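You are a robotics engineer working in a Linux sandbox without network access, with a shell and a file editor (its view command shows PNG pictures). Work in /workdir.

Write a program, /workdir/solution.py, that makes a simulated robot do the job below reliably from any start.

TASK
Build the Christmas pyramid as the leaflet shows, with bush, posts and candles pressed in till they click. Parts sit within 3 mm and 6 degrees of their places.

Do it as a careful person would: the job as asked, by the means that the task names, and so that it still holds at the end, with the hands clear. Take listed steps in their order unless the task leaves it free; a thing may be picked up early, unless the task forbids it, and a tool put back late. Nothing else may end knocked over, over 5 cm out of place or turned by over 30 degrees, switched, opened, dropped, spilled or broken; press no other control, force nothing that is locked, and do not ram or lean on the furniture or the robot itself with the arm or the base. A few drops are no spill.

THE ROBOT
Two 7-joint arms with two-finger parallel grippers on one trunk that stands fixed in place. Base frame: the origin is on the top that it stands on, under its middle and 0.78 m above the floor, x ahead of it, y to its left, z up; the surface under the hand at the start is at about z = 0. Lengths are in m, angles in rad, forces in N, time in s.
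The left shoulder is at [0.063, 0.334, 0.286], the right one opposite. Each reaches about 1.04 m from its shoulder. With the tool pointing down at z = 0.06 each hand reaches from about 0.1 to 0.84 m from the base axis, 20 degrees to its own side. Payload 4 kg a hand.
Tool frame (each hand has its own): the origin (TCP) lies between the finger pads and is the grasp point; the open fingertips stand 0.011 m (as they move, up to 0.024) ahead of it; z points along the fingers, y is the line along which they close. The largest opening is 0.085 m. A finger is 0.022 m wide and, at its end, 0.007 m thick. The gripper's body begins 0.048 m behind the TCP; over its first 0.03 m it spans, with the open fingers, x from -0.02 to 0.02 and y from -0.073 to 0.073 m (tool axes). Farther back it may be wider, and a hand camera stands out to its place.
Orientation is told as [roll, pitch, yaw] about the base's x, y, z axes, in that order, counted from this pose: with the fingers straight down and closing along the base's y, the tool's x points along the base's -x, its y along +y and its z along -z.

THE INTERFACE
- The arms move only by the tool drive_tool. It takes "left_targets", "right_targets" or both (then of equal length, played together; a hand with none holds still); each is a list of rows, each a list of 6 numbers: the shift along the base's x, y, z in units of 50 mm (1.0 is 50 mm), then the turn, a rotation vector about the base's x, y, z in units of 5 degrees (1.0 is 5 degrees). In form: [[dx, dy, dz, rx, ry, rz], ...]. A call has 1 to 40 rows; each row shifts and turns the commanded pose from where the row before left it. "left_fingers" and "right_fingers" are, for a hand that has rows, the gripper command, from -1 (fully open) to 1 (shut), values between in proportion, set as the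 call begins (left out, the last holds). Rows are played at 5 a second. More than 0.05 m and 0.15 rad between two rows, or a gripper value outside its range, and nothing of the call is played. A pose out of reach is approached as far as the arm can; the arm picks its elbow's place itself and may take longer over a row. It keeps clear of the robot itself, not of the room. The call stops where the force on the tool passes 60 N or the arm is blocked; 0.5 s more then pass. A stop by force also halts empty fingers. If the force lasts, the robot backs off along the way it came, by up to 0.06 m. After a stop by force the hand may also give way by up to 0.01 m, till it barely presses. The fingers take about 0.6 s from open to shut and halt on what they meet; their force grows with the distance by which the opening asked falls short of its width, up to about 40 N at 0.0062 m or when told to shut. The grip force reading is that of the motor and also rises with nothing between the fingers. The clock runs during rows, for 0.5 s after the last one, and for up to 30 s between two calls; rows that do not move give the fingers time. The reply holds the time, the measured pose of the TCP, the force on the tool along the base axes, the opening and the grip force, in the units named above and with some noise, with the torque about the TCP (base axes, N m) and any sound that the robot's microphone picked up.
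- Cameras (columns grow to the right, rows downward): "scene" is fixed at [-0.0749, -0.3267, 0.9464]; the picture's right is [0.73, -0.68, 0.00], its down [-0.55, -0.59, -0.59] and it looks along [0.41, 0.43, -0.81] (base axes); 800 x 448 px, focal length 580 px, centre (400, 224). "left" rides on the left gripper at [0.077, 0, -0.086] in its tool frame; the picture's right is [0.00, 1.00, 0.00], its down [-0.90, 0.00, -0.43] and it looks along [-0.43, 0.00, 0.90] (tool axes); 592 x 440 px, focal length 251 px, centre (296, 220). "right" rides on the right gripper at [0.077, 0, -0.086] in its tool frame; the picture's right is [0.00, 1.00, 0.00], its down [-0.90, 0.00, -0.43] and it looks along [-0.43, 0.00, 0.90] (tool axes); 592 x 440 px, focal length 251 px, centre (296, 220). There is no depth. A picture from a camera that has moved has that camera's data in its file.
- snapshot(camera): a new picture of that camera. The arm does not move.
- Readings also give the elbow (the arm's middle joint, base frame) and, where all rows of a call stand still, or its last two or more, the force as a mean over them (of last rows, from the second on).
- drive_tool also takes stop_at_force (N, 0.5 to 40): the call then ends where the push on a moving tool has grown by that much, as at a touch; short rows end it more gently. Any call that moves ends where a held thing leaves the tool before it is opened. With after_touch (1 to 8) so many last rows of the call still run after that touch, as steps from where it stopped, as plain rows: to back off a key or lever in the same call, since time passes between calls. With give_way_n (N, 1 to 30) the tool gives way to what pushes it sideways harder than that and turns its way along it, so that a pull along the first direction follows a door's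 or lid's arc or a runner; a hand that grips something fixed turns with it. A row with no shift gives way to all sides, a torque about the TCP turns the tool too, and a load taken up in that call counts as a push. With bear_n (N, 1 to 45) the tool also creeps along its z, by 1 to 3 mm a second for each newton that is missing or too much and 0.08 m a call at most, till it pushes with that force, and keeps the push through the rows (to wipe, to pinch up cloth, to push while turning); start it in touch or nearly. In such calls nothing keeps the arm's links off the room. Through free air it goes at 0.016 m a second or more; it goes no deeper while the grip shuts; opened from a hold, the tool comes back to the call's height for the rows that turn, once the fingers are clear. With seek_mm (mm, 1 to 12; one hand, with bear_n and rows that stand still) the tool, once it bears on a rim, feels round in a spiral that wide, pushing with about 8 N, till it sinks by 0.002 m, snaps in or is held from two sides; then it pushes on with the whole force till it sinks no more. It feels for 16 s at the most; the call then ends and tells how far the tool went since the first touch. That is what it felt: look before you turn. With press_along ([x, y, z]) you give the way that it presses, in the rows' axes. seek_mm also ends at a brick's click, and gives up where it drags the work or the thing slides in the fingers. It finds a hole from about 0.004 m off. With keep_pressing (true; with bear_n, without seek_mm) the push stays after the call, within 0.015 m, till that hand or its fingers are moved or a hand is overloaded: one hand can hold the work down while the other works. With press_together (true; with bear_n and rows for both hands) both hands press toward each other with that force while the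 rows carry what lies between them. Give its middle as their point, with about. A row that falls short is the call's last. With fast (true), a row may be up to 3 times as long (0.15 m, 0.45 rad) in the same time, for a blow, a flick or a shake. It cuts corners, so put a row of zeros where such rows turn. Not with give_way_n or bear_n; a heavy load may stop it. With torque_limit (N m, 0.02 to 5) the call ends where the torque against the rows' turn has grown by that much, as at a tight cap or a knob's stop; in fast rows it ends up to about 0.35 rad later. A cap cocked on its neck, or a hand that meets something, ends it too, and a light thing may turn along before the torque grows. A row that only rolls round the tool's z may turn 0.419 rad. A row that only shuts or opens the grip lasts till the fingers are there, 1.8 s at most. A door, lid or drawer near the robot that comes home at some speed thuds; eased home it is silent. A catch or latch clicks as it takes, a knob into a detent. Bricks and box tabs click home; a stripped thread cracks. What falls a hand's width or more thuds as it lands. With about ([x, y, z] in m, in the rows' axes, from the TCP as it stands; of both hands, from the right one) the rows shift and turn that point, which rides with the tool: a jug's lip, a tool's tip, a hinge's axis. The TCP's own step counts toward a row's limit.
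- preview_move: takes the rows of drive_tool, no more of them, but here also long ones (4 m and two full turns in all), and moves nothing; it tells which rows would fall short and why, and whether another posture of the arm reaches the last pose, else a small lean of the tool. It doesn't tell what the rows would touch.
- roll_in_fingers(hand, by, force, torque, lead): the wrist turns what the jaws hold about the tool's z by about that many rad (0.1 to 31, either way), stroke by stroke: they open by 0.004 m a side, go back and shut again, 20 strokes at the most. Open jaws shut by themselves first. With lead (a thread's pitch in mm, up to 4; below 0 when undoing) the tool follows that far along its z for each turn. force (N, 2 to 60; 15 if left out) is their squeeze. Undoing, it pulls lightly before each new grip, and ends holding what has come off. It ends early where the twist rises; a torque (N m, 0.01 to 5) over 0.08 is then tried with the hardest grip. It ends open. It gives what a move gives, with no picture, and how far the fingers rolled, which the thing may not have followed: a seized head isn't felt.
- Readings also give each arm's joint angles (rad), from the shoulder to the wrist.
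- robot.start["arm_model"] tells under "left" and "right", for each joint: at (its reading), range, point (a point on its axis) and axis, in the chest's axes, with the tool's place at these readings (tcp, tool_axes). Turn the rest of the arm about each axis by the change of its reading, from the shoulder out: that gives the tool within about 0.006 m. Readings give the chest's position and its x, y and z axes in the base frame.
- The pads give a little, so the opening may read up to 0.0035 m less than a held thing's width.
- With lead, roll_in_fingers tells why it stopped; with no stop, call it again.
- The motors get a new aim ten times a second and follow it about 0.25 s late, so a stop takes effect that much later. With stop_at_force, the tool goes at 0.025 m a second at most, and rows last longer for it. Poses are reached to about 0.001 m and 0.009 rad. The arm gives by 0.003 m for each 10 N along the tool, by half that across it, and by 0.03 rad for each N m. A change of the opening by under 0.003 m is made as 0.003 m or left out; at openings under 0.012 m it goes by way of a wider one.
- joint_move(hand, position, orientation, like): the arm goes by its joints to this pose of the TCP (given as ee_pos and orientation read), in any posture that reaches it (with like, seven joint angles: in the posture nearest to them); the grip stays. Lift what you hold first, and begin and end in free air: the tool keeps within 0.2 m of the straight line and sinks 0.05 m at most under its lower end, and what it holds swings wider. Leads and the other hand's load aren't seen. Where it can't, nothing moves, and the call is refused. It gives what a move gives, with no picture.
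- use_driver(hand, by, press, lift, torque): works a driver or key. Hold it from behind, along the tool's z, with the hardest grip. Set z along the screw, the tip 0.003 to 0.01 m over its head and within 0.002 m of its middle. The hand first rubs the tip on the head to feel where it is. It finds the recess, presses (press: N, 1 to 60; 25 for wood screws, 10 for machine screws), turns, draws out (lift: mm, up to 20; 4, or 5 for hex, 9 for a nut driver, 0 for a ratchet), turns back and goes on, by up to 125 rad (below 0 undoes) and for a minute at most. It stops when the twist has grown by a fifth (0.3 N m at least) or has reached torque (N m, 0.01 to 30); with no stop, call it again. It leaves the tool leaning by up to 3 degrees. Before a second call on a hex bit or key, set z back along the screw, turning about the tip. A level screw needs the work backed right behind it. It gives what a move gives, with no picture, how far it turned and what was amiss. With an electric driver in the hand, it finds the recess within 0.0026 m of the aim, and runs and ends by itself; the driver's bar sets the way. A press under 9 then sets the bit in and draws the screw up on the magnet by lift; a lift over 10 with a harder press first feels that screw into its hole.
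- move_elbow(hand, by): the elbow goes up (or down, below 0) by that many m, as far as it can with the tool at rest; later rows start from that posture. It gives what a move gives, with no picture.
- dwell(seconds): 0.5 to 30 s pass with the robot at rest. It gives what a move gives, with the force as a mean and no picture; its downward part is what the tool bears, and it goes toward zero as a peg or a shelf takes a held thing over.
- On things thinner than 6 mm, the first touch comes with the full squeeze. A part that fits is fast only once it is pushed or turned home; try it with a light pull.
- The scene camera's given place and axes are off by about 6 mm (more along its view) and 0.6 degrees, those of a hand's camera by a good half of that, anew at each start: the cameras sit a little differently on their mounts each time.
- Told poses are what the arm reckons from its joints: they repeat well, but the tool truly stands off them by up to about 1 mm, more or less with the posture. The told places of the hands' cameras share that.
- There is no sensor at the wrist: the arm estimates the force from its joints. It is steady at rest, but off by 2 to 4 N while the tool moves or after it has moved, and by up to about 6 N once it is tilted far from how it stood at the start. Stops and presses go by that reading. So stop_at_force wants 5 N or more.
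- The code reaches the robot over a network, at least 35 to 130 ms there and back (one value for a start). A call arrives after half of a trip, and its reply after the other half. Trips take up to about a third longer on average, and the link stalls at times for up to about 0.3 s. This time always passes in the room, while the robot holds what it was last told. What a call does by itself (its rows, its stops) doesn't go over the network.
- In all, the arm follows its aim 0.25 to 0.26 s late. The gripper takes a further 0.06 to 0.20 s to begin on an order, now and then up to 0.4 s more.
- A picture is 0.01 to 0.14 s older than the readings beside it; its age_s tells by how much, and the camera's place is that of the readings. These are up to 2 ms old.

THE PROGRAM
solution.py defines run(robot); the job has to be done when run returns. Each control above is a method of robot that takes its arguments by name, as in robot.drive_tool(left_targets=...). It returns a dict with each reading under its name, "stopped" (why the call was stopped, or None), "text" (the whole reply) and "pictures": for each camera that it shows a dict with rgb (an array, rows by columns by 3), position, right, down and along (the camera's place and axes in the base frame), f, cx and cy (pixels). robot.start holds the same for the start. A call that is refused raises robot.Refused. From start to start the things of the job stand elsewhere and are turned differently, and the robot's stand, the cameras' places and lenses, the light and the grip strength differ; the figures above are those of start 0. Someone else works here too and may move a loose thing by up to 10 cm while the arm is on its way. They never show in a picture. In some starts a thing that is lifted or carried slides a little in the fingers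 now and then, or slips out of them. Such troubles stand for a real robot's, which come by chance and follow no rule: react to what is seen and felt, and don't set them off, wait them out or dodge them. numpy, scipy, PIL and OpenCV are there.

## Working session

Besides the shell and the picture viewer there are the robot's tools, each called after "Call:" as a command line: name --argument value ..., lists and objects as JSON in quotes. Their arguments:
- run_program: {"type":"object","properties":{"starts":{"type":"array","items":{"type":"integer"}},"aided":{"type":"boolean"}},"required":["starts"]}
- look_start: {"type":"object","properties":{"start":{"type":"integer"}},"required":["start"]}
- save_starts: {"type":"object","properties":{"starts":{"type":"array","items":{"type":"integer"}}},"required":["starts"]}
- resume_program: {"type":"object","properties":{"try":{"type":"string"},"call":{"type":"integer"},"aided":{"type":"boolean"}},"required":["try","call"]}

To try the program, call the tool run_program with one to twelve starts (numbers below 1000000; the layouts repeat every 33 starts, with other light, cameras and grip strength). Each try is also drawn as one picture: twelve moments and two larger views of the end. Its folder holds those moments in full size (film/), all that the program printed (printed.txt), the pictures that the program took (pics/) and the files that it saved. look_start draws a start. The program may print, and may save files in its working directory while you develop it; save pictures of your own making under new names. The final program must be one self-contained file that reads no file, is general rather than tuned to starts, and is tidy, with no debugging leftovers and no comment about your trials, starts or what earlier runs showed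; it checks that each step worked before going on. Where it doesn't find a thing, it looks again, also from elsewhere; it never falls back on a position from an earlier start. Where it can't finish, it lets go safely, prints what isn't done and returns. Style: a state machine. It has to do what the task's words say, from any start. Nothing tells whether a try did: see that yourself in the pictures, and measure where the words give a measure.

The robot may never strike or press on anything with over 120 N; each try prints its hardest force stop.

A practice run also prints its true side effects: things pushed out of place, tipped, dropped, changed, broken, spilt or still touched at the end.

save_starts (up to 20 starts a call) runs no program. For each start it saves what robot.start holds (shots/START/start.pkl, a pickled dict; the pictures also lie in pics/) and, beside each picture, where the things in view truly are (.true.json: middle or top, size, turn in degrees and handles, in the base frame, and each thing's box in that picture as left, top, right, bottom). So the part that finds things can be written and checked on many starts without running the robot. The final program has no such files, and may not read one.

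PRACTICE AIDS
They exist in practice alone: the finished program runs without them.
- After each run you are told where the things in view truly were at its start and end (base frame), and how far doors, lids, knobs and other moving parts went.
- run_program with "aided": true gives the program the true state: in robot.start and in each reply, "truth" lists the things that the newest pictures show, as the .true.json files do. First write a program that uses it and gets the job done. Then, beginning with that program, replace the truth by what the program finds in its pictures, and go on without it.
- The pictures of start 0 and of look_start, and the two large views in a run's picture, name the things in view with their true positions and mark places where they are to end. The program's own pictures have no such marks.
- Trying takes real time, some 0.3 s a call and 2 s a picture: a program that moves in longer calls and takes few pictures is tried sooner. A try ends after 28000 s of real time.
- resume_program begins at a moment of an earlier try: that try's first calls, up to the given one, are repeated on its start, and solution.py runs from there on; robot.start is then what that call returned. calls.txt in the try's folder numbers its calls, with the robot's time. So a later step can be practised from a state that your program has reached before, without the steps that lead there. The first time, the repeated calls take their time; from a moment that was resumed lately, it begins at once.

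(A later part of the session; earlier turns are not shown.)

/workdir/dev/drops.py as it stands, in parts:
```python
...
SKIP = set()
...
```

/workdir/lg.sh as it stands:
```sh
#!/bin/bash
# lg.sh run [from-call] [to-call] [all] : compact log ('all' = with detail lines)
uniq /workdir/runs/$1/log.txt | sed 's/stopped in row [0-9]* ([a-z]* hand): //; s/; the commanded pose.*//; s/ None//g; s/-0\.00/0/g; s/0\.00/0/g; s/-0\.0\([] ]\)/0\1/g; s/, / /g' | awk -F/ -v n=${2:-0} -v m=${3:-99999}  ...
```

Call:
run_program --starts '[18,22,25,1,4,6,9,16,24,27]' --aided true

```text
start 18: the program ran to its end; ended at 2092 s after 1074 calls; force stops 0; side effects: none; picture: runs/020_start18/film.png
truly, at the start (base frame, m): pyramid foot middle [0.36, -0.08, 0.025], turned -90.0 degrees; steel spindle middle [0.47, -0.33, 0.097], turned -90.0 degrees; white turntable middle [0.519, -0.425, 0.021], turned 16.0 degrees; turned spruce middle [0.402, -0.232, 0.038], turned -90.0 degrees; turned spruce middle [0.402, -0.284, 0.038], turned -90.0 degrees; turned spruce middle [0.237, -0.357, 0.038], turned 124.0 degrees; cross beam middle [0.15, -0.048, 0.013], turned -80.0 degrees; red hub middle [0.455, 0.07, 0.027], turned -90.0 degrees; wooden vane middle [0.284, 0.364, 0.007], turned -127.0 degrees; wooden vane middle [0.253, 0.216, 0.022], turned -90.0 degrees; wooden vane middle [0.135, 0.221, 0.008], turned -9.0 degrees; wooden vane middle [0.436, 0.396, 0.007], turned 18.0 degrees; wooden vane middle [0.413, 0.216, 0.022], turned -90.0 degrees; wooden vane middle [0.413, 0.15, 0.022], turned -90.0 degrees; brass bush middle [0.265, 0.109, 0.021], turned 10.0 degrees; turned post middle [0.47, -0.21, 0.083], turned -90.0 degrees
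truly, at the end (base frame, m): pyramid foot middle [0.36, -0.08, 0.025], turned -90.0 degrees; steel spindle middle [0.36, -0.08, 0.12], turned -40.0 degrees; white turntable middle [0.36, -0.08, 0.071], turned 31.0 degrees; turned spruce middle [0.379, -0.11, 0.092], turned 58.0 degrees; turned spruce middle [0.324, -0.08, 0.092], turned -123.0 degrees; turned spruce middle [0.378, -0.049, 0.092], turned -161.0 degrees; cross beam middle [0.36, -0.08, 0.167], turned -90.0 degrees; red hub middle [0.361, -0.08, 0.202], turned -92.0 degrees; wooden vane middle [0.401, 0.229, 0.018], turned 143.0 degrees; wooden vane middle [0.429, -0.082, 0.2], turned -92.0 degrees; wooden vane middle [0.393, -0.14, 0.2], turned -152.0 degrees; wooden vane middle [0.293, -0.078, 0.202], turned 88.0 degrees; wooden vane middle [0.396, -0.022, 0.202], turned -32.0 degrees; wooden vane middle [0.325, -0.138, 0.201], turned 148.0 degrees; turned post middle [0.36, -0.148, 0.103], turned -66.0 degrees; turned post middle [0.36, -0.012, 0.103], turned -66.0 degrees
skipped candle
skipped vane
the pyramid is built
cpu 247 real 3130

start 22: the program ran to its end; ended at 1133 s after 759 calls; force stops 0; side effects: none; picture: runs/020_start22/film.png
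truly, at the start (base frame, m): pyramid foot middle [0.36, 0.02, 0.025], turned -90.0 degrees; steel spindle middle [0.47, -0.23, 0.097], turned -90.0 degrees; white turntable middle [0.508, -0.32, 0.023], turned 95.0 degrees; turned spruce middle [0.402, -0.132, 0.038], turned -90.0 degrees; turned spruce middle [0.402, -0.184, 0.038], turned -90.0 degrees; turned spruce middle [0.293, -0.207, 0.038], turned -46.0 degrees; cross beam middle [0.207, -0.097, 0.015], turned -81.0 degrees; red hub middle [0.455, 0.17, 0.027], turned -90.0 degrees; wooden vane middle [0.212, 0.467, 0.011], turned -174.0 degrees; wooden vane middle [0.253, 0.316, 0.022], turned -90.0 degrees; wooden vane middle [0.253, 0.25, 0.022], turned -90.0 degrees; wooden vane middle [0.461, 0.424, 0.011], turned 111.0 degrees; wooden vane middle [0.413, 0.316, 0.022], turned -90.0 degrees; wooden vane middle [0.413, 0.25, 0.022], turned -90.0 degrees; brass bush middle [0.27, 0.175, 0.021], turned -90.0 degrees; turned post middle [0.47, -0.11, 0.083], turned -90.0 degrees
truly, at the end (base frame, m): pyramid foot middle [0.361, 0.02, 0.025], turned -90.0 degrees; white turntable middle [0.361, 0.02, 0.071], turned 150.0 degrees; turned spruce middle [0.378, -0.011, 0.092], turned -3.0 degrees; turned spruce middle [0.325, 0.02, 0.092], turned -120.0 degrees; cross beam middle [0.361, 0.02, 0.167], turned -90.0 degrees; red hub middle [0.361, 0.02, 0.202], turned -91.0 degrees; wooden vane middle [0.293, 0.022, 0.201], turned 89.0 degrees; wooden vane middle [0.325, -0.038, 0.201], turned 149.0 degrees; wooden vane middle [0.396, 0.078, 0.201], turned -31.0 degrees; wooden vane middle [0.429, 0.019, 0.202], turned -91.0 degrees; wooden vane middle [0.328, 0.08, 0.201], turned 29.0 degrees; wooden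 vane middle [0.393, -0.039, 0.202], turned -151.0 degrees; turned post middle [0.361, 0.088, 0.103], turned -40.0 degrees; turned post middle [0.361, -0.048, 0.103], turned -80.0 degrees; pyramid candle middle [0.291, -0.034, 0.065], turned -81.0 degrees; pyramid candle middle [0.291, 0.074, 0.065], turned -92.0 degrees
the pyramid is built
cpu 134 real 2016

start 25: the program did not end by itself; ended at 18831 s after 12276 calls; force stops 0; side effects: none; picture: runs/020_start25/film.png
truly, at the start (base frame, m): pyramid foot middle [0.36, -0.08, 0.025], turned -90.0 degrees; steel spindle middle [0.47, -0.33, 0.097], turned -90.0 degrees; white turntable middle [0.53, -0.43, 0.02], turned -92.0 degrees; turned spruce middle [0.379, -0.241, 0.038], turned 100.0 degrees; turned spruce middle [0.429, -0.258, 0.038], turned 76.0 degrees; turned spruce middle [0.25, -0.465, 0.038], turned 126.0 degrees; cross beam middle [0.145, -0.034, 0.013], turned 70.0 degrees; red hub middle [0.455, 0.07, 0.027], turned -90.0 degrees; wooden vane middle [0.182, 0.355, 0.011], turned 152.0 degrees; wooden vane middle [0.189, 0.215, 0.018], turned -105.0 degrees; wooden vane middle [0.253, 0.15, 0.022], turned -90.0 degrees; wooden vane middle [0.32, 0.371, 0.008], turned -151.0 degrees; wooden vane middle [0.413, 0.216, 0.022], turned -90.0 degrees; wooden vane middle [0.413, 0.15, 0.022], turned -90.0 degrees; brass bush middle [0.342, 0.07, 0.021], turned -112.0 degrees; turned post middle [0.47, -0.21, 0.083], turned -90.0 degrees
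truly, at the end (base frame, m): pyramid foot middle [0.361, -0.079, 0.025], turned -90.0 degrees; steel spindle middle [0.361, -0.079, 0.12], turned -81.0 degrees; white turntable middle [0.361, -0.079, 0.071], turned 30.0 degrees; turned spruce middle [0.379, -0.11, 0.092], turned 23.0 degrees; turned spruce middle [0.325, -0.079, 0.092], turned 88.0 degrees; turned spruce middle [0.379, -0.047, 0.092], turned -118.0 degrees; cross beam middle [0.23, -0.173, 0.032], turned 38.0 degrees; red hub middle [0.455, 0.071, 0.027], turned -90.0 degrees; wooden vane middle [0.181, 0.353, 0.011], turned 151.0 degrees; wooden vane middle [0.187, 0.215, 0.018], turned -105.0 degrees; wooden vane middle [0.253, 0.151, 0.022], turned -90.0 degrees; wooden vane middle [0.318, 0.372, 0.007], turned -147.0 degrees; wooden vane middle [0.464, 0.245, 0.016], turned 28.0 degrees; wooden vane middle [0.204, 0.047, 0.016], turned 28.0 degrees; turned post middle [0.361, -0.011, 0.103], turned 20.0 degrees; turned post middle [0.361, -0.147, 0.103], turned -87.0 degrees

start 1: the program ran to its end; ended at 1878 s after 1049 calls; force stops 0; side effects: none; picture: runs/020_start1/film.png
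truly, at the start (base frame, m): pyramid foot middle [0.36, -0.08, 0.025], turned -90.0 degrees; steel spindle middle [0.47, -0.33, 0.097], turned -90.0 degrees; white turntable middle [0.522, -0.431, 0.021], turned -4.0 degrees; turned spruce middle [0.419, -0.238, 0.038], turned 151.0 degrees; turned spruce middle [0.378, -0.295, 0.038], turned -173.0 degrees; turned spruce middle [0.416, -0.429, 0.038], turned 26.0 degrees; cross beam middle [0.163, -0.026, 0.015], turned 57.0 degrees; red hub middle [0.399, 0.08, 0.027], turned 90.0 degrees; wooden vane middle [0.36, 0.366, 0.007], turned -76.0 degrees; wooden vane middle [0.253, 0.216, 0.022], turned -90.0 degrees; wooden vane middle [0.253, 0.15, 0.022], turned -90.0 degrees; wooden vane middle [0.413, 0.282, 0.022], turned -90.0 degrees; wooden vane middle [0.413, 0.216, 0.022], turned -90.0 degrees; wooden vane middle [0.227, 0.389, 0.007], turned -36.0 degrees; brass bush middle [0.346, 0.076, 0.021], turned 177.0 degrees; turned post middle [0.47, -0.21, 0.083], turned -90.0 degrees
truly, at the end (base frame, m): pyramid foot middle [0.36, -0.079, 0.025], turned -90.0 degrees; steel spindle middle [0.36, -0.079, 0.12], turned -17.0 degrees; white turntable middle [0.361, -0.079, 0.071], turned 150.0 degrees; turned spruce middle [0.378, -0.047, 0.092], turned 92.0 degrees; turned spruce middle [0.379, -0.11, 0.092], turned 112.0 degrees; turned spruce middle [0.342, -0.072, 0.087], turned -109.0 degrees; cross beam middle [0.36, -0.079, 0.167], turned -90.0 degrees; red hub middle [0.36, -0.079, 0.202], turned 90.0 degrees; wooden vane middle [0.326, -0.138, 0.201], turned 150.0 degrees; wooden vane middle [0.326, -0.02, 0.201], turned 30.0 degrees; wooden vane middle [0.394, -0.02, 0.201], turned -30.0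 degrees; wooden vane middle [0.428, -0.079, 0.201], turned -90.0 degrees; wooden vane middle [0.292, -0.079, 0.201], turned 90.0 degrees; wooden vane middle [0.395, -0.138, 0.201], turned -150.0 degrees; turned post middle [0.36, -0.147, 0.103], turned -122.0 degrees; turned post middle [0.36, -0.011, 0.103], turned -82.0 degrees
solution.py:1969: UserWarning: Gimbal lock detected. Setting third angle to zero since it is not possible to uniquely determine all angles.
  state = getattr(self, "on_" + state.name.lower())()
the pyramid is built
cpu 209 real 2758

start 4: the program ran to its end; ended at 2344 s after 1179 calls; force stops 12, the hardest at 81 N; side effects: none; picture: runs/020_start4/film.png
truly, at the start (base frame, m): pyramid foot middle [0.36, -0.08, 0.025], turned -90.0 degrees; steel spindle middle [0.47, -0.33, 0.097], turned -90.0 degrees; white turntable middle [0.222, -0.422, 0.023], turned 128.0 degrees; turned spruce middle [0.372, -0.218, 0.038], turned 11.0 degrees; turned spruce middle [0.377, -0.29, 0.038], turned -165.0 degrees; turned spruce middle [0.493, -0.429, 0.038], turned 133.0 degrees; cross beam middle [0.18, -0.086, 0.015], turned 91.0 degrees; red hub middle [0.455, 0.07, 0.027], turned -90.0 degrees; wooden vane middle [0.339, 0.369, 0.007], turned 74.0 degrees; wooden vane middle [0.253, 0.216, 0.022], turned -90.0 degrees; wooden vane middle [0.253, 0.15, 0.022], turned -90.0 degrees; wooden vane middle [0.413, 0.216, 0.022], turned -90.0 degrees; wooden vane middle [0.413, 0.15, 0.022], turned -90.0 degrees; brass bush middle [0.259, 0.097, 0.021], turned -136.0 degrees; turned post middle [0.47, -0.21, 0.083], turned -90.0 degrees; turned post middle [0.47, -0.27, 0.083], turned -90.0 degrees
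truly, at the end (base frame, m): pyramid foot middle [0.359, -0.083, 0.025], turned -91.0 degrees; steel spindle middle [0.358, -0.083, 0.12], turned -102.0 degrees; white turntable middle [0.359, -0.083, 0.071], turned 12.0 degrees; turned spruce middle [0.399, -0.083, 0.04], turned 33.0 degrees; turned spruce middle [0.324, -0.073, 0.092], turned -30.0 degrees; turned spruce middle [0.375, -0.115, 0.093], turned 177.0 degrees; cross beam middle [0.359, -0.083, 0.167], turned 89.0 degrees; red hub middle [0.357, -0.084, 0.202], turned -68.0 degrees; wooden vane middle [0.304, -0.042, 0.201], turned 52.0 degrees; wooden vane middle [0.51, 0.064, 0.021], turned -92.0 degrees; wooden vane middle [0.411, -0.126, 0.201], turned -128.0 degrees; wooden vane middle [0.179, 0.297, 0.012], turned -64.0 degrees; wooden vane middle [0.348, -0.151, 0.2], turned 172.0 degrees; wooden vane middle [0.367, -0.017, 0.202], turned -8.0 degrees; turned post middle [0.36, -0.015, 0.103], turned -62.0 degrees; turned post middle [0.358, -0.151, 0.103], turned -53.0 degrees
skipped spruce
skipped vane
the pyramid is built
cpu 301 real 3969

start 6: the program ran to its end; ended at 3094 s after 2219 calls; force stops 0; side effects: none; picture: runs/020_start6/film.png
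truly, at the start (base frame, m): pyramid foot middle [0.36, -0.08, 0.025], turned -90.0 degrees; steel spindle middle [0.47, -0.33, 0.097], turned -90.0 degrees; white turntable middle [0.518, -0.421, 0.021], turned 81.0 degrees; turned spruce middle [0.402, -0.232, 0.038], turned -90.0 degrees; turned spruce middle [0.402, -0.284, 0.038], turned -90.0 degrees; turned spruce middle [0.264, -0.527, 0.011], turned -151.0 degrees; red hub middle [0.455, 0.07, 0.027], turned -90.0 degrees; wooden vane middle [0.176, 0.394, 0.007], turned 76.0 degrees; wooden vane middle [0.253, 0.216, 0.022], turned -90.0 degrees; wooden vane middle [0.253, 0.15, 0.022], turned -90.0 degrees; wooden vane middle [0.309, 0.368, 0.007], turned 65.0 degrees; wooden vane middle [0.413, 0.216, 0.022], turned -90.0 degrees; wooden vane middle [0.413, 0.15, 0.022], turned -90.0 degrees; brass bush middle [0.287, 0.101, 0.021], turned 44.0 degrees; turned post middle [0.47, -0.21, 0.083], turned -90.0 degrees; turned post middle [0.47, -0.27, 0.083], turned -90.0 degrees
truly, at the end (base frame, m): pyramid foot middle [0.36, -0.079, 0.025], turned -90.0 degrees; steel spindle middle [0.361, -0.079, 0.12], turned -64.0 degrees; white turntable middle [0.361, -0.079, 0.071], turned 31.0 degrees; turned spruce middle [0.379, -0.048, 0.092], turned -161.0 degrees; turned spruce middle [0.38, -0.11, 0.092], turned -157.0 degrees; turned spruce middle [0.264, -0.527, 0.011], turned -151.0 degrees; cross beam middle [0.36, -0.079, 0.167], turned -90.0 degrees; red hub middle [0.362, -0.079, 0.202], turned -98.0 degrees; wooden vane middle [0.429, -0.088, 0.2], turned -98.0 degrees; wooden vane middle [0.388, -0.142, 0.201], turned -158.0 degrees; wooden vane middle [0.32, -0.132, 0.202], turned 142.0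 degrees; wooden vane middle [0.336, -0.016, 0.202], turned 22.0 degrees; wooden vane middle [0.489, -0.08, 0.018], turned 10.0 degrees; wooden vane middle [0.403, -0.025, 0.2], turned -37.0 degrees; turned post middle [0.361, -0.011, 0.103], turned -40.0 degrees; turned post middle [0.36, -0.147, 0.103], turned -76.0 degrees
solution.py:1969: UserWarning: Gimbal lock detected. Setting third angle to zero since it is not possible to uniquely determine all angles.
  state = getattr(self, "on_" + state.name.lower())()
skipped spruce
skipped vane
the pyramid is built
cpu 313 real 4799

start 9: the program ran to its end; ended at 1902 s after 1076 calls; force stops 0; side effects: none; picture: runs/020_start9/film.png
truly, at the start (base frame, m): pyramid foot middle [0.36, -0.08, 0.025], turned -90.0 degrees; steel spindle middle [0.47, -0.33, 0.097], turned -90.0 degrees; white turntable middle [0.442, -0.423, 0.023], turned -90.0 degrees; turned spruce middle [0.402, -0.232, 0.038], turned -90.0 degrees; turned spruce middle [0.402, -0.284, 0.038], turned -90.0 degrees; turned spruce middle [0.198, -0.331, 0.038], turned -178.0 degrees; cross beam middle [0.169, -0.03, 0.015], turned -126.0 degrees; red hub middle [0.455, 0.07, 0.027], turned -90.0 degrees; wooden vane middle [0.253, 0.282, 0.022], turned -90.0 degrees; wooden vane middle [0.253, 0.216, 0.022], turned -90.0 degrees; wooden vane middle [0.253, 0.15, 0.022], turned -90.0 degrees; wooden vane middle [0.377, 0.315, 0.011], turned -138.0 degrees; wooden vane middle [0.204, 0.385, 0.007], turned 110.0 degrees; wooden vane middle [0.413, 0.15, 0.022], turned -90.0 degrees; brass bush middle [0.325, 0.065, 0.021], turned -88.0 degrees; turned post middle [0.47, -0.21, 0.083], turned -90.0 degrees
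truly, at the end (base frame, m): pyramid foot middle [0.36, -0.08, 0.025], turned -90.0 degrees; white turntable middle [0.361, -0.08, 0.071], turned 30.0 degrees; turned spruce middle [0.324, -0.08, 0.092], turned -176.0 degrees; turned spruce middle [0.379, -0.111, 0.092], turned 80.0 degrees; cross beam middle [0.36, -0.08, 0.167], turned -90.0 degrees; red hub middle [0.36, -0.08, 0.202], turned -90.0 degrees; wooden vane middle [0.326, -0.021, 0.201], turned 30.0 degrees; wooden vane middle [0.394, -0.138, 0.201], turned -150.0 degrees; wooden vane middle [0.428, -0.079, 0.202], turned -90.0 degrees; wooden vane middle [0.326, -0.139, 0.2], turned 150.0 degrees; wooden vane middle [0.292, -0.08, 0.2], turned 90.0 degrees; wooden vane middle [0.394, -0.021, 0.201], turned -30.0 degrees; turned post middle [0.36, -0.012, 0.103], turned -84.0 degrees; turned post middle [0.36, -0.148, 0.103], turned -47.0 degrees; pyramid candle middle [0.291, -0.134, 0.065], turned -60.0 degrees; pyramid candle middle [0.429, -0.026, 0.065], turned -125.0 degrees
solution.py:1969: UserWarning: Gimbal lock detected. Setting third angle to zero since it is not possible to uniquely determine all angles.
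  state = getattr(self, "on_" + state.name.lower())()
the pyramid is built
cpu 213 real 2954

start 16: the program ran to its end; ended at 2533 s after 1317 calls; force stops 0; side effects: none; picture: runs/020_start16/film.png
truly, at the start (base frame, m): pyramid foot middle [0.36, 0.12, 0.025], turned -90.0 degrees; steel spindle middle [0.47, -0.13, 0.097], turned -90.0 degrees; white turntable middle [0.486, -0.229, 0.023], turned 3.0 degrees; turned spruce middle [0.402, -0.032, 0.038], turned -90.0 degrees; turned spruce middle [0.402, -0.084, 0.038], turned -90.0 degrees; turned spruce middle [0.242, -0.169, 0.038], turned 164.0 degrees; cross beam middle [0.163, 0.053, 0.015], turned -72.0 degrees; red hub middle [0.455, 0.27, 0.027], turned -90.0 degrees; wooden vane middle [0.253, 0.482, 0.022], turned -90.0 degrees; wooden vane middle [0.253, 0.416, 0.022], turned -90.0 degrees; wooden vane middle [0.253, 0.35, 0.022], turned -90.0 degrees; wooden vane middle [0.501, 0.517, 0.007], turned -141.0 degrees; wooden vane middle [0.262, 0.575, 0.007], turned 132.0 degrees; wooden vane middle [0.413, 0.35, 0.022], turned -90.0 degrees; brass bush middle [0.301, 0.287, 0.021], turned 39.0 degrees; turned post middle [0.47, -0.01, 0.083], turned -90.0 degrees
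truly, at the end (base frame, m): pyramid foot middle [0.361, 0.121, 0.025], turned -90.0 degrees; steel spindle middle [0.361, 0.121, 0.12], turned -76.0 degrees; white turntable middle [0.413, 0.098, 0.045], turned -29.0 degrees; turned spruce middle [0.402, -0.032, 0.038], turned -90.0 degrees; turned spruce middle [0.402, -0.084, 0.038], turned -90.0 degrees; turned spruce middle [0.242, -0.169, 0.038], turned 164.0 degrees; cross beam middle [0.361, 0.121, 0.167], turned -90.0 degrees; red hub middle [0.455, 0.27, 0.027], turned -90.0 degrees; wooden vane middle [0.253, 0.482, 0.022], turned -90.0 degrees; wooden vane middle [0.253, 0.416, 0.022], turned -90.0 degrees; wooden vane middle [0.253, 0.35, 0.022], turned -90.0 degrees; wooden vane middle [0.502, 0.517, 0.007], turned -141.0 degrees; wooden vane middle [0.262, 0.575, 0.007], turned 132.0 degrees; wooden vane middle [0.413, 0.35, 0.022], turned -90.0 degrees; brass bush middle [0.361, 0.121, 0.041], turned -17.0 degrees; turned post middle [0.361, 0.053, 0.103], turned -143.0 degrees
skipped turntable
not done: candle, hub, vane, vane, vane, vane, vane, vane
cpu 219 real 4025

start 24: the program ran to its end; ended at 2163 s after 1177 calls; force stops 0; side effects: none; picture: runs/020_start24/film.png
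truly, at the start (base frame, m): pyramid foot middle [0.36, -0.08, 0.025], turned -90.0 degrees; steel spindle middle [0.47, -0.33, 0.097], turned -90.0 degrees; white turntable middle [0.423, -0.403, 0.023], turned -90.0 degrees; turned spruce middle [0.402, -0.232, 0.038], turned -90.0 degrees; turned spruce middle [0.402, -0.284, 0.038], turned -90.0 degrees; turned spruce middle [0.273, -0.376, 0.038], turned -149.0 degrees; cross beam middle [0.147, -0.162, 0.013], turned -119.0 degrees; red hub middle [0.446, 0.111, 0.027], turned 25.0 degrees; wooden vane middle [0.327, 0.313, 0.011], turned 177.0 degrees; wooden vane middle [0.131, 0.197, 0.007], turned -174.0 degrees; wooden vane middle [0.253, 0.15, 0.022], turned -90.0 degrees; wooden vane middle [0.413, 0.282, 0.022], turned -90.0 degrees; wooden vane middle [0.413, 0.216, 0.022], turned -90.0 degrees; wooden vane middle [0.268, 0.313, 0.011], turned 174.0 degrees; brass bush middle [0.335, 0.079, 0.021], turned 86.0 degrees; turned post middle [0.47, -0.21, 0.083], turned -90.0 degrees
truly, at the end (base frame, m): pyramid foot middle [0.361, -0.08, 0.025], turned -90.0 degrees; white turntable middle [0.361, -0.079, 0.071], turned 30.0 degrees; turned spruce middle [0.378, -0.11, 0.092], turned 59.0 degrees; turned spruce middle [0.325, -0.079, 0.092], turned -135.0 degrees; turned spruce middle [0.379, -0.048, 0.092], turned -89.0 degrees; cross beam middle [0.36, -0.079, 0.167], turned -90.0 degrees; red hub middle [0.361, -0.079, 0.202], turned 30.0 degrees; wooden vane middle [0.327, -0.021, 0.201], turned 30.0 degrees; wooden vane middle [0.394, -0.139, 0.201], turned -150.0 degrees; wooden vane middle [0.395, -0.021, 0.2], turned -30.0 degrees; wooden vane middle [0.429, -0.08, 0.2], turned -90.0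 degrees; wooden vane middle [0.293, -0.079, 0.202], turned 90.0 degrees; wooden vane middle [0.326, -0.138, 0.202], turned 150.0 degrees; turned post middle [0.361, -0.148, 0.103], turned -78.0 degrees; turned post middle [0.361, -0.012, 0.103], turned -27.0 degrees; pyramid candle middle [0.43, -0.134, 0.065], turned -102.0 degrees
solution.py:1969: UserWarning: Gimbal lock detected. Setting third angle to zero since it is not possible to uniquely determine all angles.
  state = getattr(self, "on_" + state.name.lower())()
the pyramid is built
cpu 275 real 3192

start 27: the program ran to its end; ended at 1658 s after 851 calls; force stops 0; side effects: none; picture: runs/020_start27/film.png
truly, at the start (base frame, m): pyramid foot middle [0.36, -0.08, 0.025], turned -90.0 degrees; steel spindle middle [0.47, -0.33, 0.097], turned -90.0 degrees; white turntable middle [0.23, -0.416, 0.023], turned -124.0 degrees; turned spruce middle [0.396, 0.073, 0.038], turned -72.0 degrees; turned spruce middle [0.402, -0.284, 0.038], turned -90.0 degrees; turned spruce middle [0.439, -0.372, 0.038], turned -50.0 degrees; cross beam middle [0.142, -0.024, 0.013], turned 115.0 degrees; red hub middle [0.455, 0.07, 0.027], turned -90.0 degrees; wooden vane middle [0.229, 0.357, 0.011], turned 139.0 degrees; wooden vane middle [0.253, 0.216, 0.022], turned -90.0 degrees; wooden vane middle [0.253, 0.15, 0.022], turned -90.0 degrees; wooden vane middle [0.359, 0.369, 0.012], turned 68.0 degrees; wooden vane middle [0.413, 0.216, 0.022], turned -90.0 degrees; wooden vane middle [0.413, 0.15, 0.022], turned -90.0 degrees; brass bush middle [0.348, 0.102, 0.021], turned -118.0 degrees; turned post middle [0.47, -0.21, 0.083], turned -90.0 degrees
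truly, at the end (base frame, m): pyramid foot middle [0.36, -0.08, 0.025], turned -90.0 degrees; steel spindle middle [0.36, -0.08, 0.12], turned -68.0 degrees; white turntable middle [0.361, -0.08, 0.071], turned 149.0 degrees; turned spruce middle [0.378, -0.111, 0.092], turned 3.0 degrees; turned spruce middle [0.325, -0.079, 0.092], turned -137.0 degrees; turned spruce middle [0.379, -0.049, 0.092], turned 16.0 degrees; cross beam middle [0.36, -0.08, 0.167], turned -90.0 degrees; red hub middle [0.502, -0.035, 0.032], turned -64.0 degrees; wooden vane middle [0.229, 0.357, 0.011], turned 139.0 degrees; wooden vane middle [0.253, 0.216, 0.022], turned -90.0 degrees; wooden vane middle [0.253, 0.15, 0.022], turned -90.0 degrees; wooden vane middle [0.359, 0.369, 0.012], turned 68.0 degrees; wooden vane middle [0.413, 0.216, 0.022], turned -90.0 degrees; wooden vane middle [0.413, 0.15, 0.022], turned -90.0 degrees; turned post middle [0.36, -0.148, 0.103], turned -149.0 degrees; turned post middle [0.36, -0.012, 0.103], turned -38.0 degrees
solution.py:1969: UserWarning: Gimbal lock detected. Setting third angle to zero since it is not possible to uniquely determine all angles.
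  state = getattr(self, "on_" + state.name.lower())()
skipped hub
the pyramid is built
cpu 215 real 2549
```

```bash
cd /workdir; for r in 18 22 1 9 24; do echo "== $r"; W=130 ./lg.sh 020_start$r 52 | grep -E 'DROP|FAILED|SKIP|said|found|gone|REPLAN|seat None|FLATTEN|  !|Error|stuck' | grep -v 'holder' | sed 's/grasp.*//' ; done | cut -c1-120 | head -150
```

```text
== 18
55/127 FAILED APPROACH the bush is not where it was
63/152 gone turntable 0.25 216.95 [517.3 -424.6 6.3 5.6 5.4 46.6]
63/152 found turntable () ()
63/152 found bush (0.73) ((321 109 9 0 0 3))
86/188 found turntable (0.78 0.20) ((517 -425 6 6 6 47))
97/212 DROP bush [322.5 -74.3 72.3 0.0 0.3 -127.8]
99/215 FAILED ALIGN the bush slipped out
108/233 found bush (0.67) ((324 -75 28 0 0 -2))
182/348 REFUSED joint_move was refused: it found no way there; nothing moved
361/616 DROP post [463.7 -185.9 82.6 0.1 -0.3 -76.9]
363/619 FAILED ALIGN the post slipped out
373/646 found post (0.53 0.16) ((463 -186 9 0 0 3))
565/910 DROP candle [426.2 -94.6 170.2 1.3 4.3 -50.4]
566/911   ! drive_tool thud
567/912 FAILED ALIGN the candle slipped out
579/943 found candle (0.14) ((540 -124 1 -2 2 -3))
579/943 found candle (0.28 0.28) ((523 56 1 -6 4 0))
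600/980 found candle (0.33 0.23) ((633 -262 3 -11 -15 1))
600/980 found candle (0.36 0.36) ((622 -293 14 -179 84 157))
621/1023 found candle (0.18 0.17) ((23 -631 0 0 0 0))
621/1023 found candle (0.28 0.26) ((108 -624 4 1 5 1))
642/1064 found candle (0.21 0.21) ((241 -540 1 -5 8 6))
642/1064 found candle (0.27 0.26) ((683 -611 7 1 88 -169))
663/1106 found candle (0.27 0.21) ((19 -633 3 9 13 1))
663/1106 found candle (0.35 0.26) ((85 -619 0 -4 -6 19))
663/1106 SKIP candle
696/1164 FLATTEN left (164 247 49 0 35 -23) [133.3 172.3 1.5 -46.7 4.1 74.2] (truth [-0.69 -0.60 -0.55] -9.00 49)
702/1188 found vane (0.81 0.28) ((135 171 3 -45 6 78))
705/1204 FLATTEN left (161 247 47 0 35 -22) [135.0 170.7 2.8 -45.3 6.1 78.5] (truth [-1.10 0.70 -0.43] -5.00 46)
711/1227 found vane (0.81 0.31) ((130 172 2 -45 6 75))
714/1242 FLATTEN left (160 247 47 0 35 -23) [129.6 171.7 2.4 -45.3 6.1 75.2] (truth [-1.43 0.78 -0.03] -8.00 45)
715/1247   ! drive_tool the force on the tool changed by as much as was asked
720/1267 found vane (0.82 0.32) ((129 172 3 -40 8 78))
723/1282 FLATTEN left (158 248 43 -1 35 -23) [129.4 171.7 2.9 -40.0 8.1 77.6] (truth [-1.26 0.69 -0.74] -5.00 40)
731/1311 found vane (0.78 0.45) ((130 172 2 -34 10 79))
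773/1384 DROP vane [384.6 330.8 86.6 -14.8 -16.1 -129.1]
775/1387 FAILED ALIGN the vane slipped out
784/1409 found vane (0.76 0.41) ((358 343 2 -25 4 -116))
825/1471 DROP vane [410.3 283.0 116.8 -20.2 3.1 -125.1]
826/1472   ! drive_tool thud
827/1474 FAILED ALIGN the vane slipped out
836/1504 found vane (0.67 0.16) ((436 266 13 -85 -7 -147))
839/1514 FLATTEN left (375 218 72 0 0 68) [436.0 265.9 12.7 -84.7 -7.3 -146.9] (truth [-0.95 0.43 0.88] 52.00 87)
840/1517   ! drive_tool the force on the tool changed by as much as was asked
840/1517 FAILED FLATTEN the left hand ended 13 mm and 0 degrees short
849/1545 found vane (0.72 0.19) ((434 267 12 -65 -1 -147))
852/1556 FLATTEN left (368 223 65 0 0 68) [434.0 267.5 11.8 -64.9 -0.9 -146.8] (truth [-0.97 0.03 0.01] 120 66)
853/1559   ! drive_tool the force on the tool changed by as much as was asked
853/1559 FAILED FLATTEN the left hand ended 10 mm and 0 degrees short
862/1587 found vane (0.75 0.08) ((433 268 12 -61 0 -144))
865/1598 FLATTEN left (367 222 63 0 0 67) [432.7 267.7 11.5 -61.0 0.1 -144.3] (truth [-0.89 0.88 0.16] 126.00 62)
866/1601   ! drive_tool the force on the tool changed by as much as was asked
866/1601 FAILED FLATTEN the left hand ended 10 mm and 0 degrees short
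875/1628 found vane (0.74 0.18) ((432 268 11 -57 1 -142))
878/1639 FLATTEN left (367 220 61 0 0 67) [431.6 268.1 10.9 -57.5 0.9 -141.9] (truth [-1.02 0.46 -0.31] 130 59)
879/1642   ! drive_tool the force on the tool changed by as much as was asked
879/1642 FAILED FLATTEN the left hand ended 10 mm and 0 degrees short
888/1669 found vane (0.76 0.18) ((431 269 11 -55 2 -140))
891/1680 FLATTEN left (367 219 60 0 0 67) [430.6 268.7 11.1 -55.5 1.7 -139.6] (truth [-1.36 0.76 -0.34] 133.00 56)
892/1683   ! drive_tool the force on the tool changed by as much as was asked
892/1683 FAILED FLATTEN the left hand ended 10 mm and 0 degrees short
901/1710 found vane (0.74 0.15) ((429 269 11 -54 2 -138))
904/1722 FLATTEN left (367 217 60 0 0 112) [429.4 269.3 11.0 -54.2 2.3 -137.9] (truth [-1.17 0.88 0.01] 136.00 55)
905/1725   ! drive_tool the force on the tool changed by as much as was asked
905/1725 FAILED FLATTEN the left hand ended 9 mm and 0 degrees short
914/1750 found vane (0.75 0.19) ((428 270 11 -53 3 -136))
917/1761 FLATTEN left (367 215 58 0 0 112) [428.1 270.3 11.1 -52.7 2.9 -135.5] (truth [-1.42 0.89 0.06] 139.00 54)
918/1764   ! drive_tool the force on the tool changed by as much as was asked
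918/1764 FAILED FLATTEN the left hand ended 10 mm and 0 degrees short
927/1790 found vane (0.76 0.15) ((427 271 11 -52 3 -134))
930/1801 FLATTEN left (368 215 58 0 0 67) [427.0 271.0 11.0 -52.2 3.0 -134.1] (truth [-1.27 0.84 0.10] 140 53)
931/1804   ! drive_tool the force on the tool changed by as much as was asked
931/1804 FAILED FLATTEN the left hand ended 10 mm and 0 degrees short
940/1831 found vane (0.76 0.15) ((426 272 11 -51 3 -132))
1032/1977 said no way to take a vane to its place
1039/1999 said no way to take a vane to its place
1045/2018 said no way to take a vane to its place
1051/2037 said no way to take a vane to its place
1057/2056 said no way to take a vane to its place
1057/2056 SKIP vane
== 22
== 1
61/140 DROP bush [415.9 -83.4 73.1 -0.2 0.1 -33.2]
63/143 FAILED ALIGN the bush slipped out
72/172 found bush (0.81 0.09) ((417 -82 28 0 0 4))
359/613 DROP beam [297.3 -80.5 208.6 0.0 0.1 75.6]
360/615   ! drive_tool thud
361/616 FAILED ALIGN the beam slipped out
370/643 found beam (0.83 0.48) ((436 -282 23 90 -2 120))
370/643 found spruce () ()
378/673 gone beam 0.03 396.36 [435.8 -281.9 23.4 89.7 -1.9 120.4]
378/673 found beam (0.59 0.37) ((268 -65 31 -5 -13 37))
378/673 found spruce () ()
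400/711 found spruce () ()
408/731 found spruce (0.41 0.24) ((377 -116 28 1 8 0))
429/773 found spruce () ()
429/773 said a spruce went into its seat but could not be seen there
523/903 DROP candle [315.1 -176.0 156.6 -0.2 0.5 119.7]
524/904   ! drive_tool thud
525/906 FAILED ALIGN the candle slipped out
534/928 found candle (0.28 0.26) ((404 18 11 -13 3 0))
534/928 found candle (0.82 0.26) ((308 -189 15 -88 85 153))
534/928 found spruce () ()
542/958 found spruce () ()
563/996 found spruce () ()
571/1018 found spruce () ()
593/1054 found spruce () ()
593/1054 said a spruce went into its seat but could not be seen there
675/1182 FAILED APPROACH the candle is not where it was
682/1202 found candle (0.42 0.30) ((278 26 13 23 4 -1))
682/1202 found candle (0.97 0.96) ((432 -9 14 -3 1 0))
682/1202 found spruce () ()
690/1229 gone candle 0.13 130.92 [431.8 -9.2 13.9 -3.0 0.9 -0.1]
690/1229 found candle () ()
690/1229 found candle (0.14 0.13) ((368 74 12 -2 -4 4))
690/1229 found spruce () ()
711/1271 found candle (0.24 0.23) ((527 -230 5 3 -2 1))
711/1271 found candle (0.67 0.28) ((307 -189 14 -18 89 -137))
711/1271 found spruce (0 0) ((634 -16 14 180 83 129))
719/1298 found spruce () ()
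740/1334 found spruce () ()
740/1334 said a spruce went into its seat but could not be seen there
== 9
215/347 DROP spruce [304.0 -174.6 105.4 1.4 -4.9 -138.3]
217/350 FAILED ALIGN the spruce slipped out
226/377 found spruce (0.90 0.70) ((382 -23 30 -2 6 0))
230/403 FAILED APPROACH the spruce is not where it was
240/425 found spruce (0.61) ((290 -192 23 163 85 3))
399/669 DROP beam [290.7 27.7 228.8 0.1 0.0 -43.0]
400/671   ! drive_tool thud
401/672 FAILED ALIGN the beam slipped out
410/692 found beam (0.60 0.56) ((486 -168 26 103 -3 -62))
410/692 found spruce (0.57) ((188 -188 25 -172 82 -34))
444/762 REFUSED joint_move was refused: it found no way there; nothing moved
445/767 REFUSED joint_move was refused: it found no way there; nothing moved
446/769 REFUSED joint_move was refused: it found no way there; nothing moved
448/776 REFUSED joint_move was refused: it found no way there; nothing moved
449/780 REFUSED joint_move was refused: it found no way there; nothing moved
450/782 REFUSED joint_move was refused: it found no way there; nothing moved
451/791 REFUSED joint_move was refused: it found no way there; nothing moved
452/796 REFUSED joint_move was refused: it found no way there; nothing moved
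453/799 REFUSED joint_move was refused: it found no way there; nothing moved
454/807 REFUSED joint_move was refused: it found no way there; nothing moved
455/813 REFUSED joint_move was refused: it found no way there; nothing moved
456/816 REFUSED joint_move was refused: it found no way there; nothing moved
457/827 REFUSED joint_move was refused: it found no way there; nothing moved
458/834 REFUSED joint_move was refused: it found no way there; nothing moved
459/838 REFUSED joint_move was refused: it found no way there; nothing moved
460/841 REFUSED joint_move was refused: it found no way there; nothing moved
```

```bash
cd /workdir; cat > ev.sh <<'E'
#!/bin/bash
# ev.sh run from to : events only
W=${W:-125} ./lg.sh $1 ${2:-52} ${3:-99999} | grep -E 'DROP|FAILED|SKIP|said|found|gone|REPLAN|seat None|FLATTEN|  !|Error|stuck|replann|UNWATCH|SQUARE|REFUSED'"${X:+|$X}" | grep -vE 'holder|found [a-z]* \(\) \(\)|thud|slipped out|found [a-z]* \(0\.[0-3]' | sed 's/grasp.*//; s/joint_move was refused: //' | awk '{k=$0; sub(/^[^ ]* /,"",k); if(k==p){n++} else {if(n)print "   x" n; n=0; print}; p=k}'
E
chmod +x ev.sh; ./ev.sh 020_start25 52 1000 | head -40; echo ....; W=170 ./lg.sh 020_start25 6000 6030 all | head -20;  echo == 9; ./ev.sh 020_start9 440 | head -40; echo == 22;  ./ev.sh 020_start22
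```

```text
137/248 REFUSED it found no way there; nothing moved
139/252 DROP turntable [592.8 -480.6 210.5 5.8 17.7 -110.0]
150/281 found turntable (0.84 0.11) ((602 -441 0 0 0 5))
231/400 DROP spruce [251.0 -464.9 133.6 0.3 0 -153.3]
242/431 found spruce (0.57 0.20) ((251 -465 9 0 0 4))
285/504 DROP spruce [380.0 -226.0 98.8 -0.8 -1.3 -59.8]
296/538 found spruce (0.57) ((381 -226 9 0 0 0))
429/753 DROP beam [236.9 -166.4 156.8 -5.0 -1.2 37.5]
440/784 found beam (0.62 0.53) ((429 31 22 89 0 56))
....
6000/9213 ~close 0.73 421.24 moved [0.03 -0.40 -2.75 -0.59 -1.04 -0.80] (truth [0.10 -1.42 0.36] 28.00 33)
6003/9218 ~grasped 8.10 of 7.90 [0.27 0.17 0.57 -0.10 -0.17 -0.14] [1.40 0.50 1.70]
6007/9223 ~    sink 4.50 lag -0.10 [0.90 0.90 -1.30]
6008/9224 ~    sink 9.00 lag 0.20 [1.60 1.00 -1.80]
6009/9225 ~    sink 13.50 lag -0.30 [1.70 0.40 -0.90]
6010/9226 ~    sink 16.00 lag 0.90 [1.30 0 -0.40]
6012/9229 ~-- CHOOSE cpu 1724 real 13811
6012/9229 ~cost 0.74 0.22 0.52
6012/9229 PLAN beam right seat cost 0.22 0.52 grasp (14 0 39 0 0 180) take (464 214 43 32 -11 -68) 24 put (464 214 43 32 -11 -68) 24
6015/9237 ~close 0.66 144.41 moved [1.53 -0.75 -2.69 -2.02 -2.12 -1.54] (truth [-0.36 -1.68 -0.49] 29.00 33)
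6017/9239 ~close 0.70 419.44 moved [1.49 -0.44 -2.88 -0.82 -1.61 -0.48] (truth [-0.01 -1.46 0.48] 29.00 33)
6020/9244 ~grasped 8.10 of 7.90 [-0.51 -0.93 0.13 -0.04 0.12 -0.01] [1.50 -1.10 2.90]
6024/9249 ~    sink 4.50 lag 0 [-0.20 0.90 1.50]
6025/9250 ~    sink 9.00 lag -0.10 [0.70 -0.20 0.70]
6026/9251 ~    sink 13.50 lag 0.40 [0 -0.70 0.50]
6027/9252 ~    sink 16.00 lag 0.30 [0.70 0.10 0.90]
6029/9255 ~-- CHOOSE cpu 1729 real 13850
6029/9255 ~cost 0.74 0.22 0.52
6029/9255 PLAN beam right seat cost 0.22 0.52 grasp (14 0 39 0 0 180) take (464 214 43 32 -11 -68) 24 put (464 214 43 32 -11 -68) 24
== 9
444/762 REFUSED it found no way there; nothing moved
   x40
492/961 UNWATCHED 0.63
500/970 SQUARE -4.29
513/994 FAILED APPROACH the beam is not where it was
526/1030 found beam (0.47 0.40) ((498 48 21 96 0 90))
526/1030 said no way to take a beam to its place
534/1056 gone beam 0.20 1041.17 [498.4 47.8 21.1 96.4 -0.2 90.1]
534/1056 found beam (0.61 0.34) ((311 -4 42 -1 20 123))
540/1071 replanning (0.01 0.06)
549/1092 FAILED ALIGN the left hand has no clear way
550/1098 REPLAN 0 0.29 (360 -80 186 0 0 -90)
823/1490 DROP vane [292.2 339.4 107.5 -25.5 13.1 -157.6]
836/1531 found vane (0.80 0.32) ((293 358 1 -30 4 -159))
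877/1600 DROP vane [428.9 113.5 151.9 -5.0 -10.9 109.5]
888/1629 found vane (0.60 0.29) ((446 136 67 159 23 125))
954/1733 FAILED APPROACH the vane is not where it was
960/1745 found vane (0.88 0.17) ((429 240 35 150 5 -79))
989/1817 found vane (0.81 0.17) ((316 297 11 -32 9 -160))
== 22
269/422 UNWATCHED 0.68
```

```bash
cd /workdir; for r in 4 6 ; do echo "== $r"; W=115 ./ev.sh 020_start$r | head -75; done
```

```text
== 4
52/93 found turntable (0.63 0.18) ((223 -422 8 0 0 38))
52/93 found hub (0.60 0.23) ((455 71 9 0 0 60))
52/93 found beam (0.79 0.54) ((181 -86 8 0 0 92))
52/93 found post (0.58 0.49 0.23) ((471 -209 9 0 0 -3) (471 -269 9 0 0 0))
52/93 found spindle (0.54 0.25) ((471 -329 9 0 0 -8))
52/93 found candle (0.65 0.64 0.56 0.54 0.20) ((336 -310 8 0 0 -5) (336 -245 9 0 0 -12) (336 -440 8 0 0 -5) (336 -3
52/93 found spruce (0.60 0.54 0.51) ((373 -217 8 0 0 0) (494 -429 9 -2 1 0) (378 -290 9 0 0 1))
52/93 found vane (0.79 0.76 0.74 0.74 0.73 0.73 0.38) ((204 151 8 0 3 0) (205 216 9 -1 3 0) (388 359 3 -31 10 158) 
52/93 found bush (0.77 0.22) ((259 98 8 0 0 -2))
61/135 DROP bush [259.7 97.1 34.1 0.3 0.0 -62.3]
72/164 found bush (0.71 0.20) ((260 97 9 0 0 4))
147/276 DROP turntable [222.2 -421.5 63.9 -0.1 0.0 38.7]
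156/297 found turntable (0.84) ((223 -421 9 0 0 38))
166/325 REFUSED it found no way there; nothing moved
   x1
317/563 DROP post [454.3 -95.7 70.4 -0.2 -0.1 69.9]
327/579 REPLAN 0 0.02 (360 -10 149 0 8 90)
336/600 REPLAN 0 0.01 (361 -9 164 2 4 90)
344/620 REPLAN 0 0.01 (360 -9 170 1 4 90)
377/661 DROP post [469.5 -271.0 64.3 0.1 0 89.6]
388/677   ! drive_tool the force on the tool passed its limit at 60 N (the readings are from after the stop)
   x1
424/812   ! drive_tool the force on the tool passed its limit at 63 N (the readings are from after the stop)
   x1
460/935   ! drive_tool the force on the tool passed its limit at 66 N (the readings are from after the stop)
466/952 FAILED ALIGN the right hand has no clear way
467/954 REPLAN 1 0.09 (361 -147 137 0 0 60)
481/977 FAILED ALIGN the post is not seen in the fingers
483/985 REPLAN 1 0.18 (359 -150 137 0 0 150)
496/1007 FAILED ALIGN the post is not seen in the fingers
498/1013 REPLAN 1 0.10 (359 -151 137 0 0 -150)
509/1032 REPLAN 1 0.22 (363 -152 138 -1 -24 151)
521/1049   ! drive_tool the force on the tool passed its limit at 62 N (the readings are from after the stop)
   x1
531/1070   ! drive_tool the force on the tool passed its limit at 61 N (the readings are from after the stop)
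537/1087   ! drive_tool the force on the tool passed its limit at 76 N (the readings are from after the stop)
543/1108   ! drive_tool the force on the tool passed its limit at 81 N (the readings are from after the stop)
549/1120   ! drive_tool the force on the tool passed its limit at 76 N (the readings are from after the stop)
554/1130   ! drive_tool the force on the tool passed its limit at 60 N (the readings are from after the stop)
565/1145 FAILED ALIGN the post is not seen in the fingers
567/1151 REPLAN 1 0.19 (360 -154 139 -1 -24 91)
572/1159   ! drive_tool the held thing left the tool
590/1214 found post (0.60 0.22) ((280 -168 60 19 82 58))
590/1214 found spruce (0.40) ((375 -30 43 -122 80 -136))
611/1251 found spruce (0.52 0.31) ((376 -30 41 125 80 110))
611/1251 said no way to take a spruce to its place
   x2
627/1339 SKIP spruce
634/1376 replanning (0.09 3.13)
638/1390 FAILED APPROACH the left hand has no clear way
662/1448 REFUSED it found no way there; nothing moved
667/1462 UNWATCHED 0.76
914/1810 FLATTEN right (213 300 49 0 20 -112) [134.6 271.2 7.0 -40.7 8.2 24.6] (truth [78.3 -84.5 10.3] -90 3)
924/1840 found vane (0.85 0.57) ((135 272 1 -24 4 26))
1058/2048 DROP vane [445.8 -14.0 266.9 0.9 0.3 -0.4]
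1071/2082 found vane (0.75 0.37) ((419 51 12 -55 2 -67))
1071/2082 said no way to take a vane to its place
   x1
1098/2154 FAILED GRASP the fingers missed the vane
   x1
1114/2175 FAILED APPROACH the left hand has no clear way
1120/2191 FLATTEN right (217 297 51 0 20 -112) [131.3 295.6 33.3 137.7 5.2 22.8] (truth [1.1 -6.1 -5.7] -62.00 44)
1130/2221 found vane (0.86 0.46 0.23) ((138 273 0 -23 4 24) (302 430 4 -91 -10 -8))
1160/2293 stuck? 0.46 [325.2 -71.7 56.0 0.5 -2.4 162.3]
1160/2293 gone spruce 0.09 182.56 [375.0 -29.5 43.9 125.3 78.4 110.7]
1160/2293 gone vane 0.03 691.12 [418.7 52.1 11.4 -56.8 1.5 -66.9]
1160/2293 found beam (0.48 0.30) ((173 450 14 97 0 -180))
1160/2293 found vane (0.66 0.41) ((512 16 13 -87 -8 73))
1160/2293 said a beam went into its seat but could not be seen there
1160/2293 said a spruce went into its seat but could not be seen there
1160/2293 said no way to take a vane to its place
1160/2293 SKIP vane
1174/2335 stuck? 0.50 [385.8 -60.1 55.3 5.6 -0.9 163.0]
== 6
130/243 REFUSED it found no way there; nothing moved
   x39
131/247 FAILED ALIGN the right hand has no clear way
131/247 REPLAN 0 1.35 (353 -68 92 0 -42 -60)
131/247 REFUSED it found no way there; nothing moved
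   x51
131/247 FAILED ALIGN the right hand has no clear way
131/247 REPLAN 0 3.35 (353 -68 92 0 -42 -60)
131/247 REFUSED it found no way there; nothing moved
   x51
131/247 FAILED ALIGN the right hand has no clear way
131/247 REPLAN 0 5.35 (353 -68 92 0 -42 -60)
131/247 REFUSED it found no way there; nothing moved
   x51
131/247 FAILED ALIGN the right hand has no clear way
131/247 REPLAN 0.80 (213 -367 45 0 -42 127)
131/247 REFUSED it found no way there; nothing moved
   x1
230/507 DROP spruce [426.2 -204.0 181.5 0.1 -0.8 111.8]
241/530 found spruce (0.60) ((439 -165 24 168 79 172))
256/562 UNWATCHED 0.67
277/604 REFUSED it found no way there; nothing moved
   x3
337/730 said no way to take a spruce to its place
   x4
371/854 SKIP spruce
407/908 FAILED APPROACH the right hand has no clear way
   x2
435/992 REFUSED it found no way there; nothing moved
480/1080 DROP beam [172.8 -98.0 81.6 -0.4 0.1 88.0]
491/1108 found beam (0.78 0.31) ((174 -98 7 0 0 88))
543/1182 DROP candle [304.3 -83.1 184.7 -0.2 -0.2 42.8]
554/1212 found candle (0.75 0.54) ((206 93 15 80 76 -67))
639/1337 DROP candle [475.8 -280.4 74.9 0.6 0.7 -61.7]
650/1369 found candle (0.77 0.18) ((497 -282 18 119 67 69))
653/1381 FAILED APPROACH the right hand has no clear way
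684/1432 REFUSED it found no way there; nothing moved
689/1443 UNWATCHED 0.71
711/1476 replanning (0.05 3.01)
717/1491 replanning (0.06 2.96)
740/1538 FAILED APPROACH the right hand has no clear way
747/1563 replanning (0.01 0.15)
753/1573 replanning (0.05 3.13)
763/1589 REFUSED it found no way there; nothing moved
770/1605 UNWATCHED 0.69
800/1637 FAILED INSERT the candle does not go in
801/1638 REPLAN 0 3.16 (424 -5 84 1 61 106)
808/1646 UNWATCHED 0.71
878/1721 FAILED INSERT the candle does not go in
879/1723 REPLAN 0 4.83 (424 -5 83 0 62 105)
885/1730 UNWATCHED 0.73
959/1810 FAILED INSERT the candle does not go in
960/1811 REPLAN 0 6.92 (424 -5 83 -3 63 103)
966/1818 UNWATCHED 0.63
1036/1894 FAILED INSERT the candle does not go in
1037/1896 REPLAN 1.11 (205 -253 62 -3 65 87)
1055/1927 FAILED APPROACH the candle is not where it was
1063/1956 found candle (0.85 0.12) ((155 -331 15 86 78 134))
1066/1966 FAILED APPROACH the right hand has no clear way
1073/1993 REFUSED it found no way there; nothing moved
   x36
1109/2146 FAILED APPROACH the left hand has no clear way
   x2
1122/2181 replanning (0.01 0.24)
1133/2209 FAILED GRASP the fingers missed the candle
1138/2223 FAILED APPROACH the candle is not where it was
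1144/2239 found candle (0.86 0.42) ((202 -341 15 -80 85 -40))
1255/2418 DROP vane [386.7 129.9 80.0 1.5 1.0 9.2]
1266/2452 found vane (0.72 0.29) ((382 140 12 -85 -8 1))
1269/2465 FLATTEN left (458 150 74 0 0 67) [381.8 139.9 12.2 -85.4 -8.0 1.3] (truth [-2.32 0.86 0.91] -160 87)
1279/2496 found vane (0.83 0.32) ((383 136 10 -32 10 3))
1318/2585 DROP vane [471.4 -21.8 253.8 -0.1 -7.2 -120.6]
1328/2610 found vane (0.80 0.40) ((500 -31 26 129 -1 -83))
1332/2625 FLATTEN left (476 -115 54 0 0 67) [499.5 -31.1 26.1 129.2 -0.6 -83.3] (truth [-1.36 1.79 1.07] 6.00 129)
1333/2628 FAILED FLATTEN the left hand ended 6 mm and 0 degrees short
```

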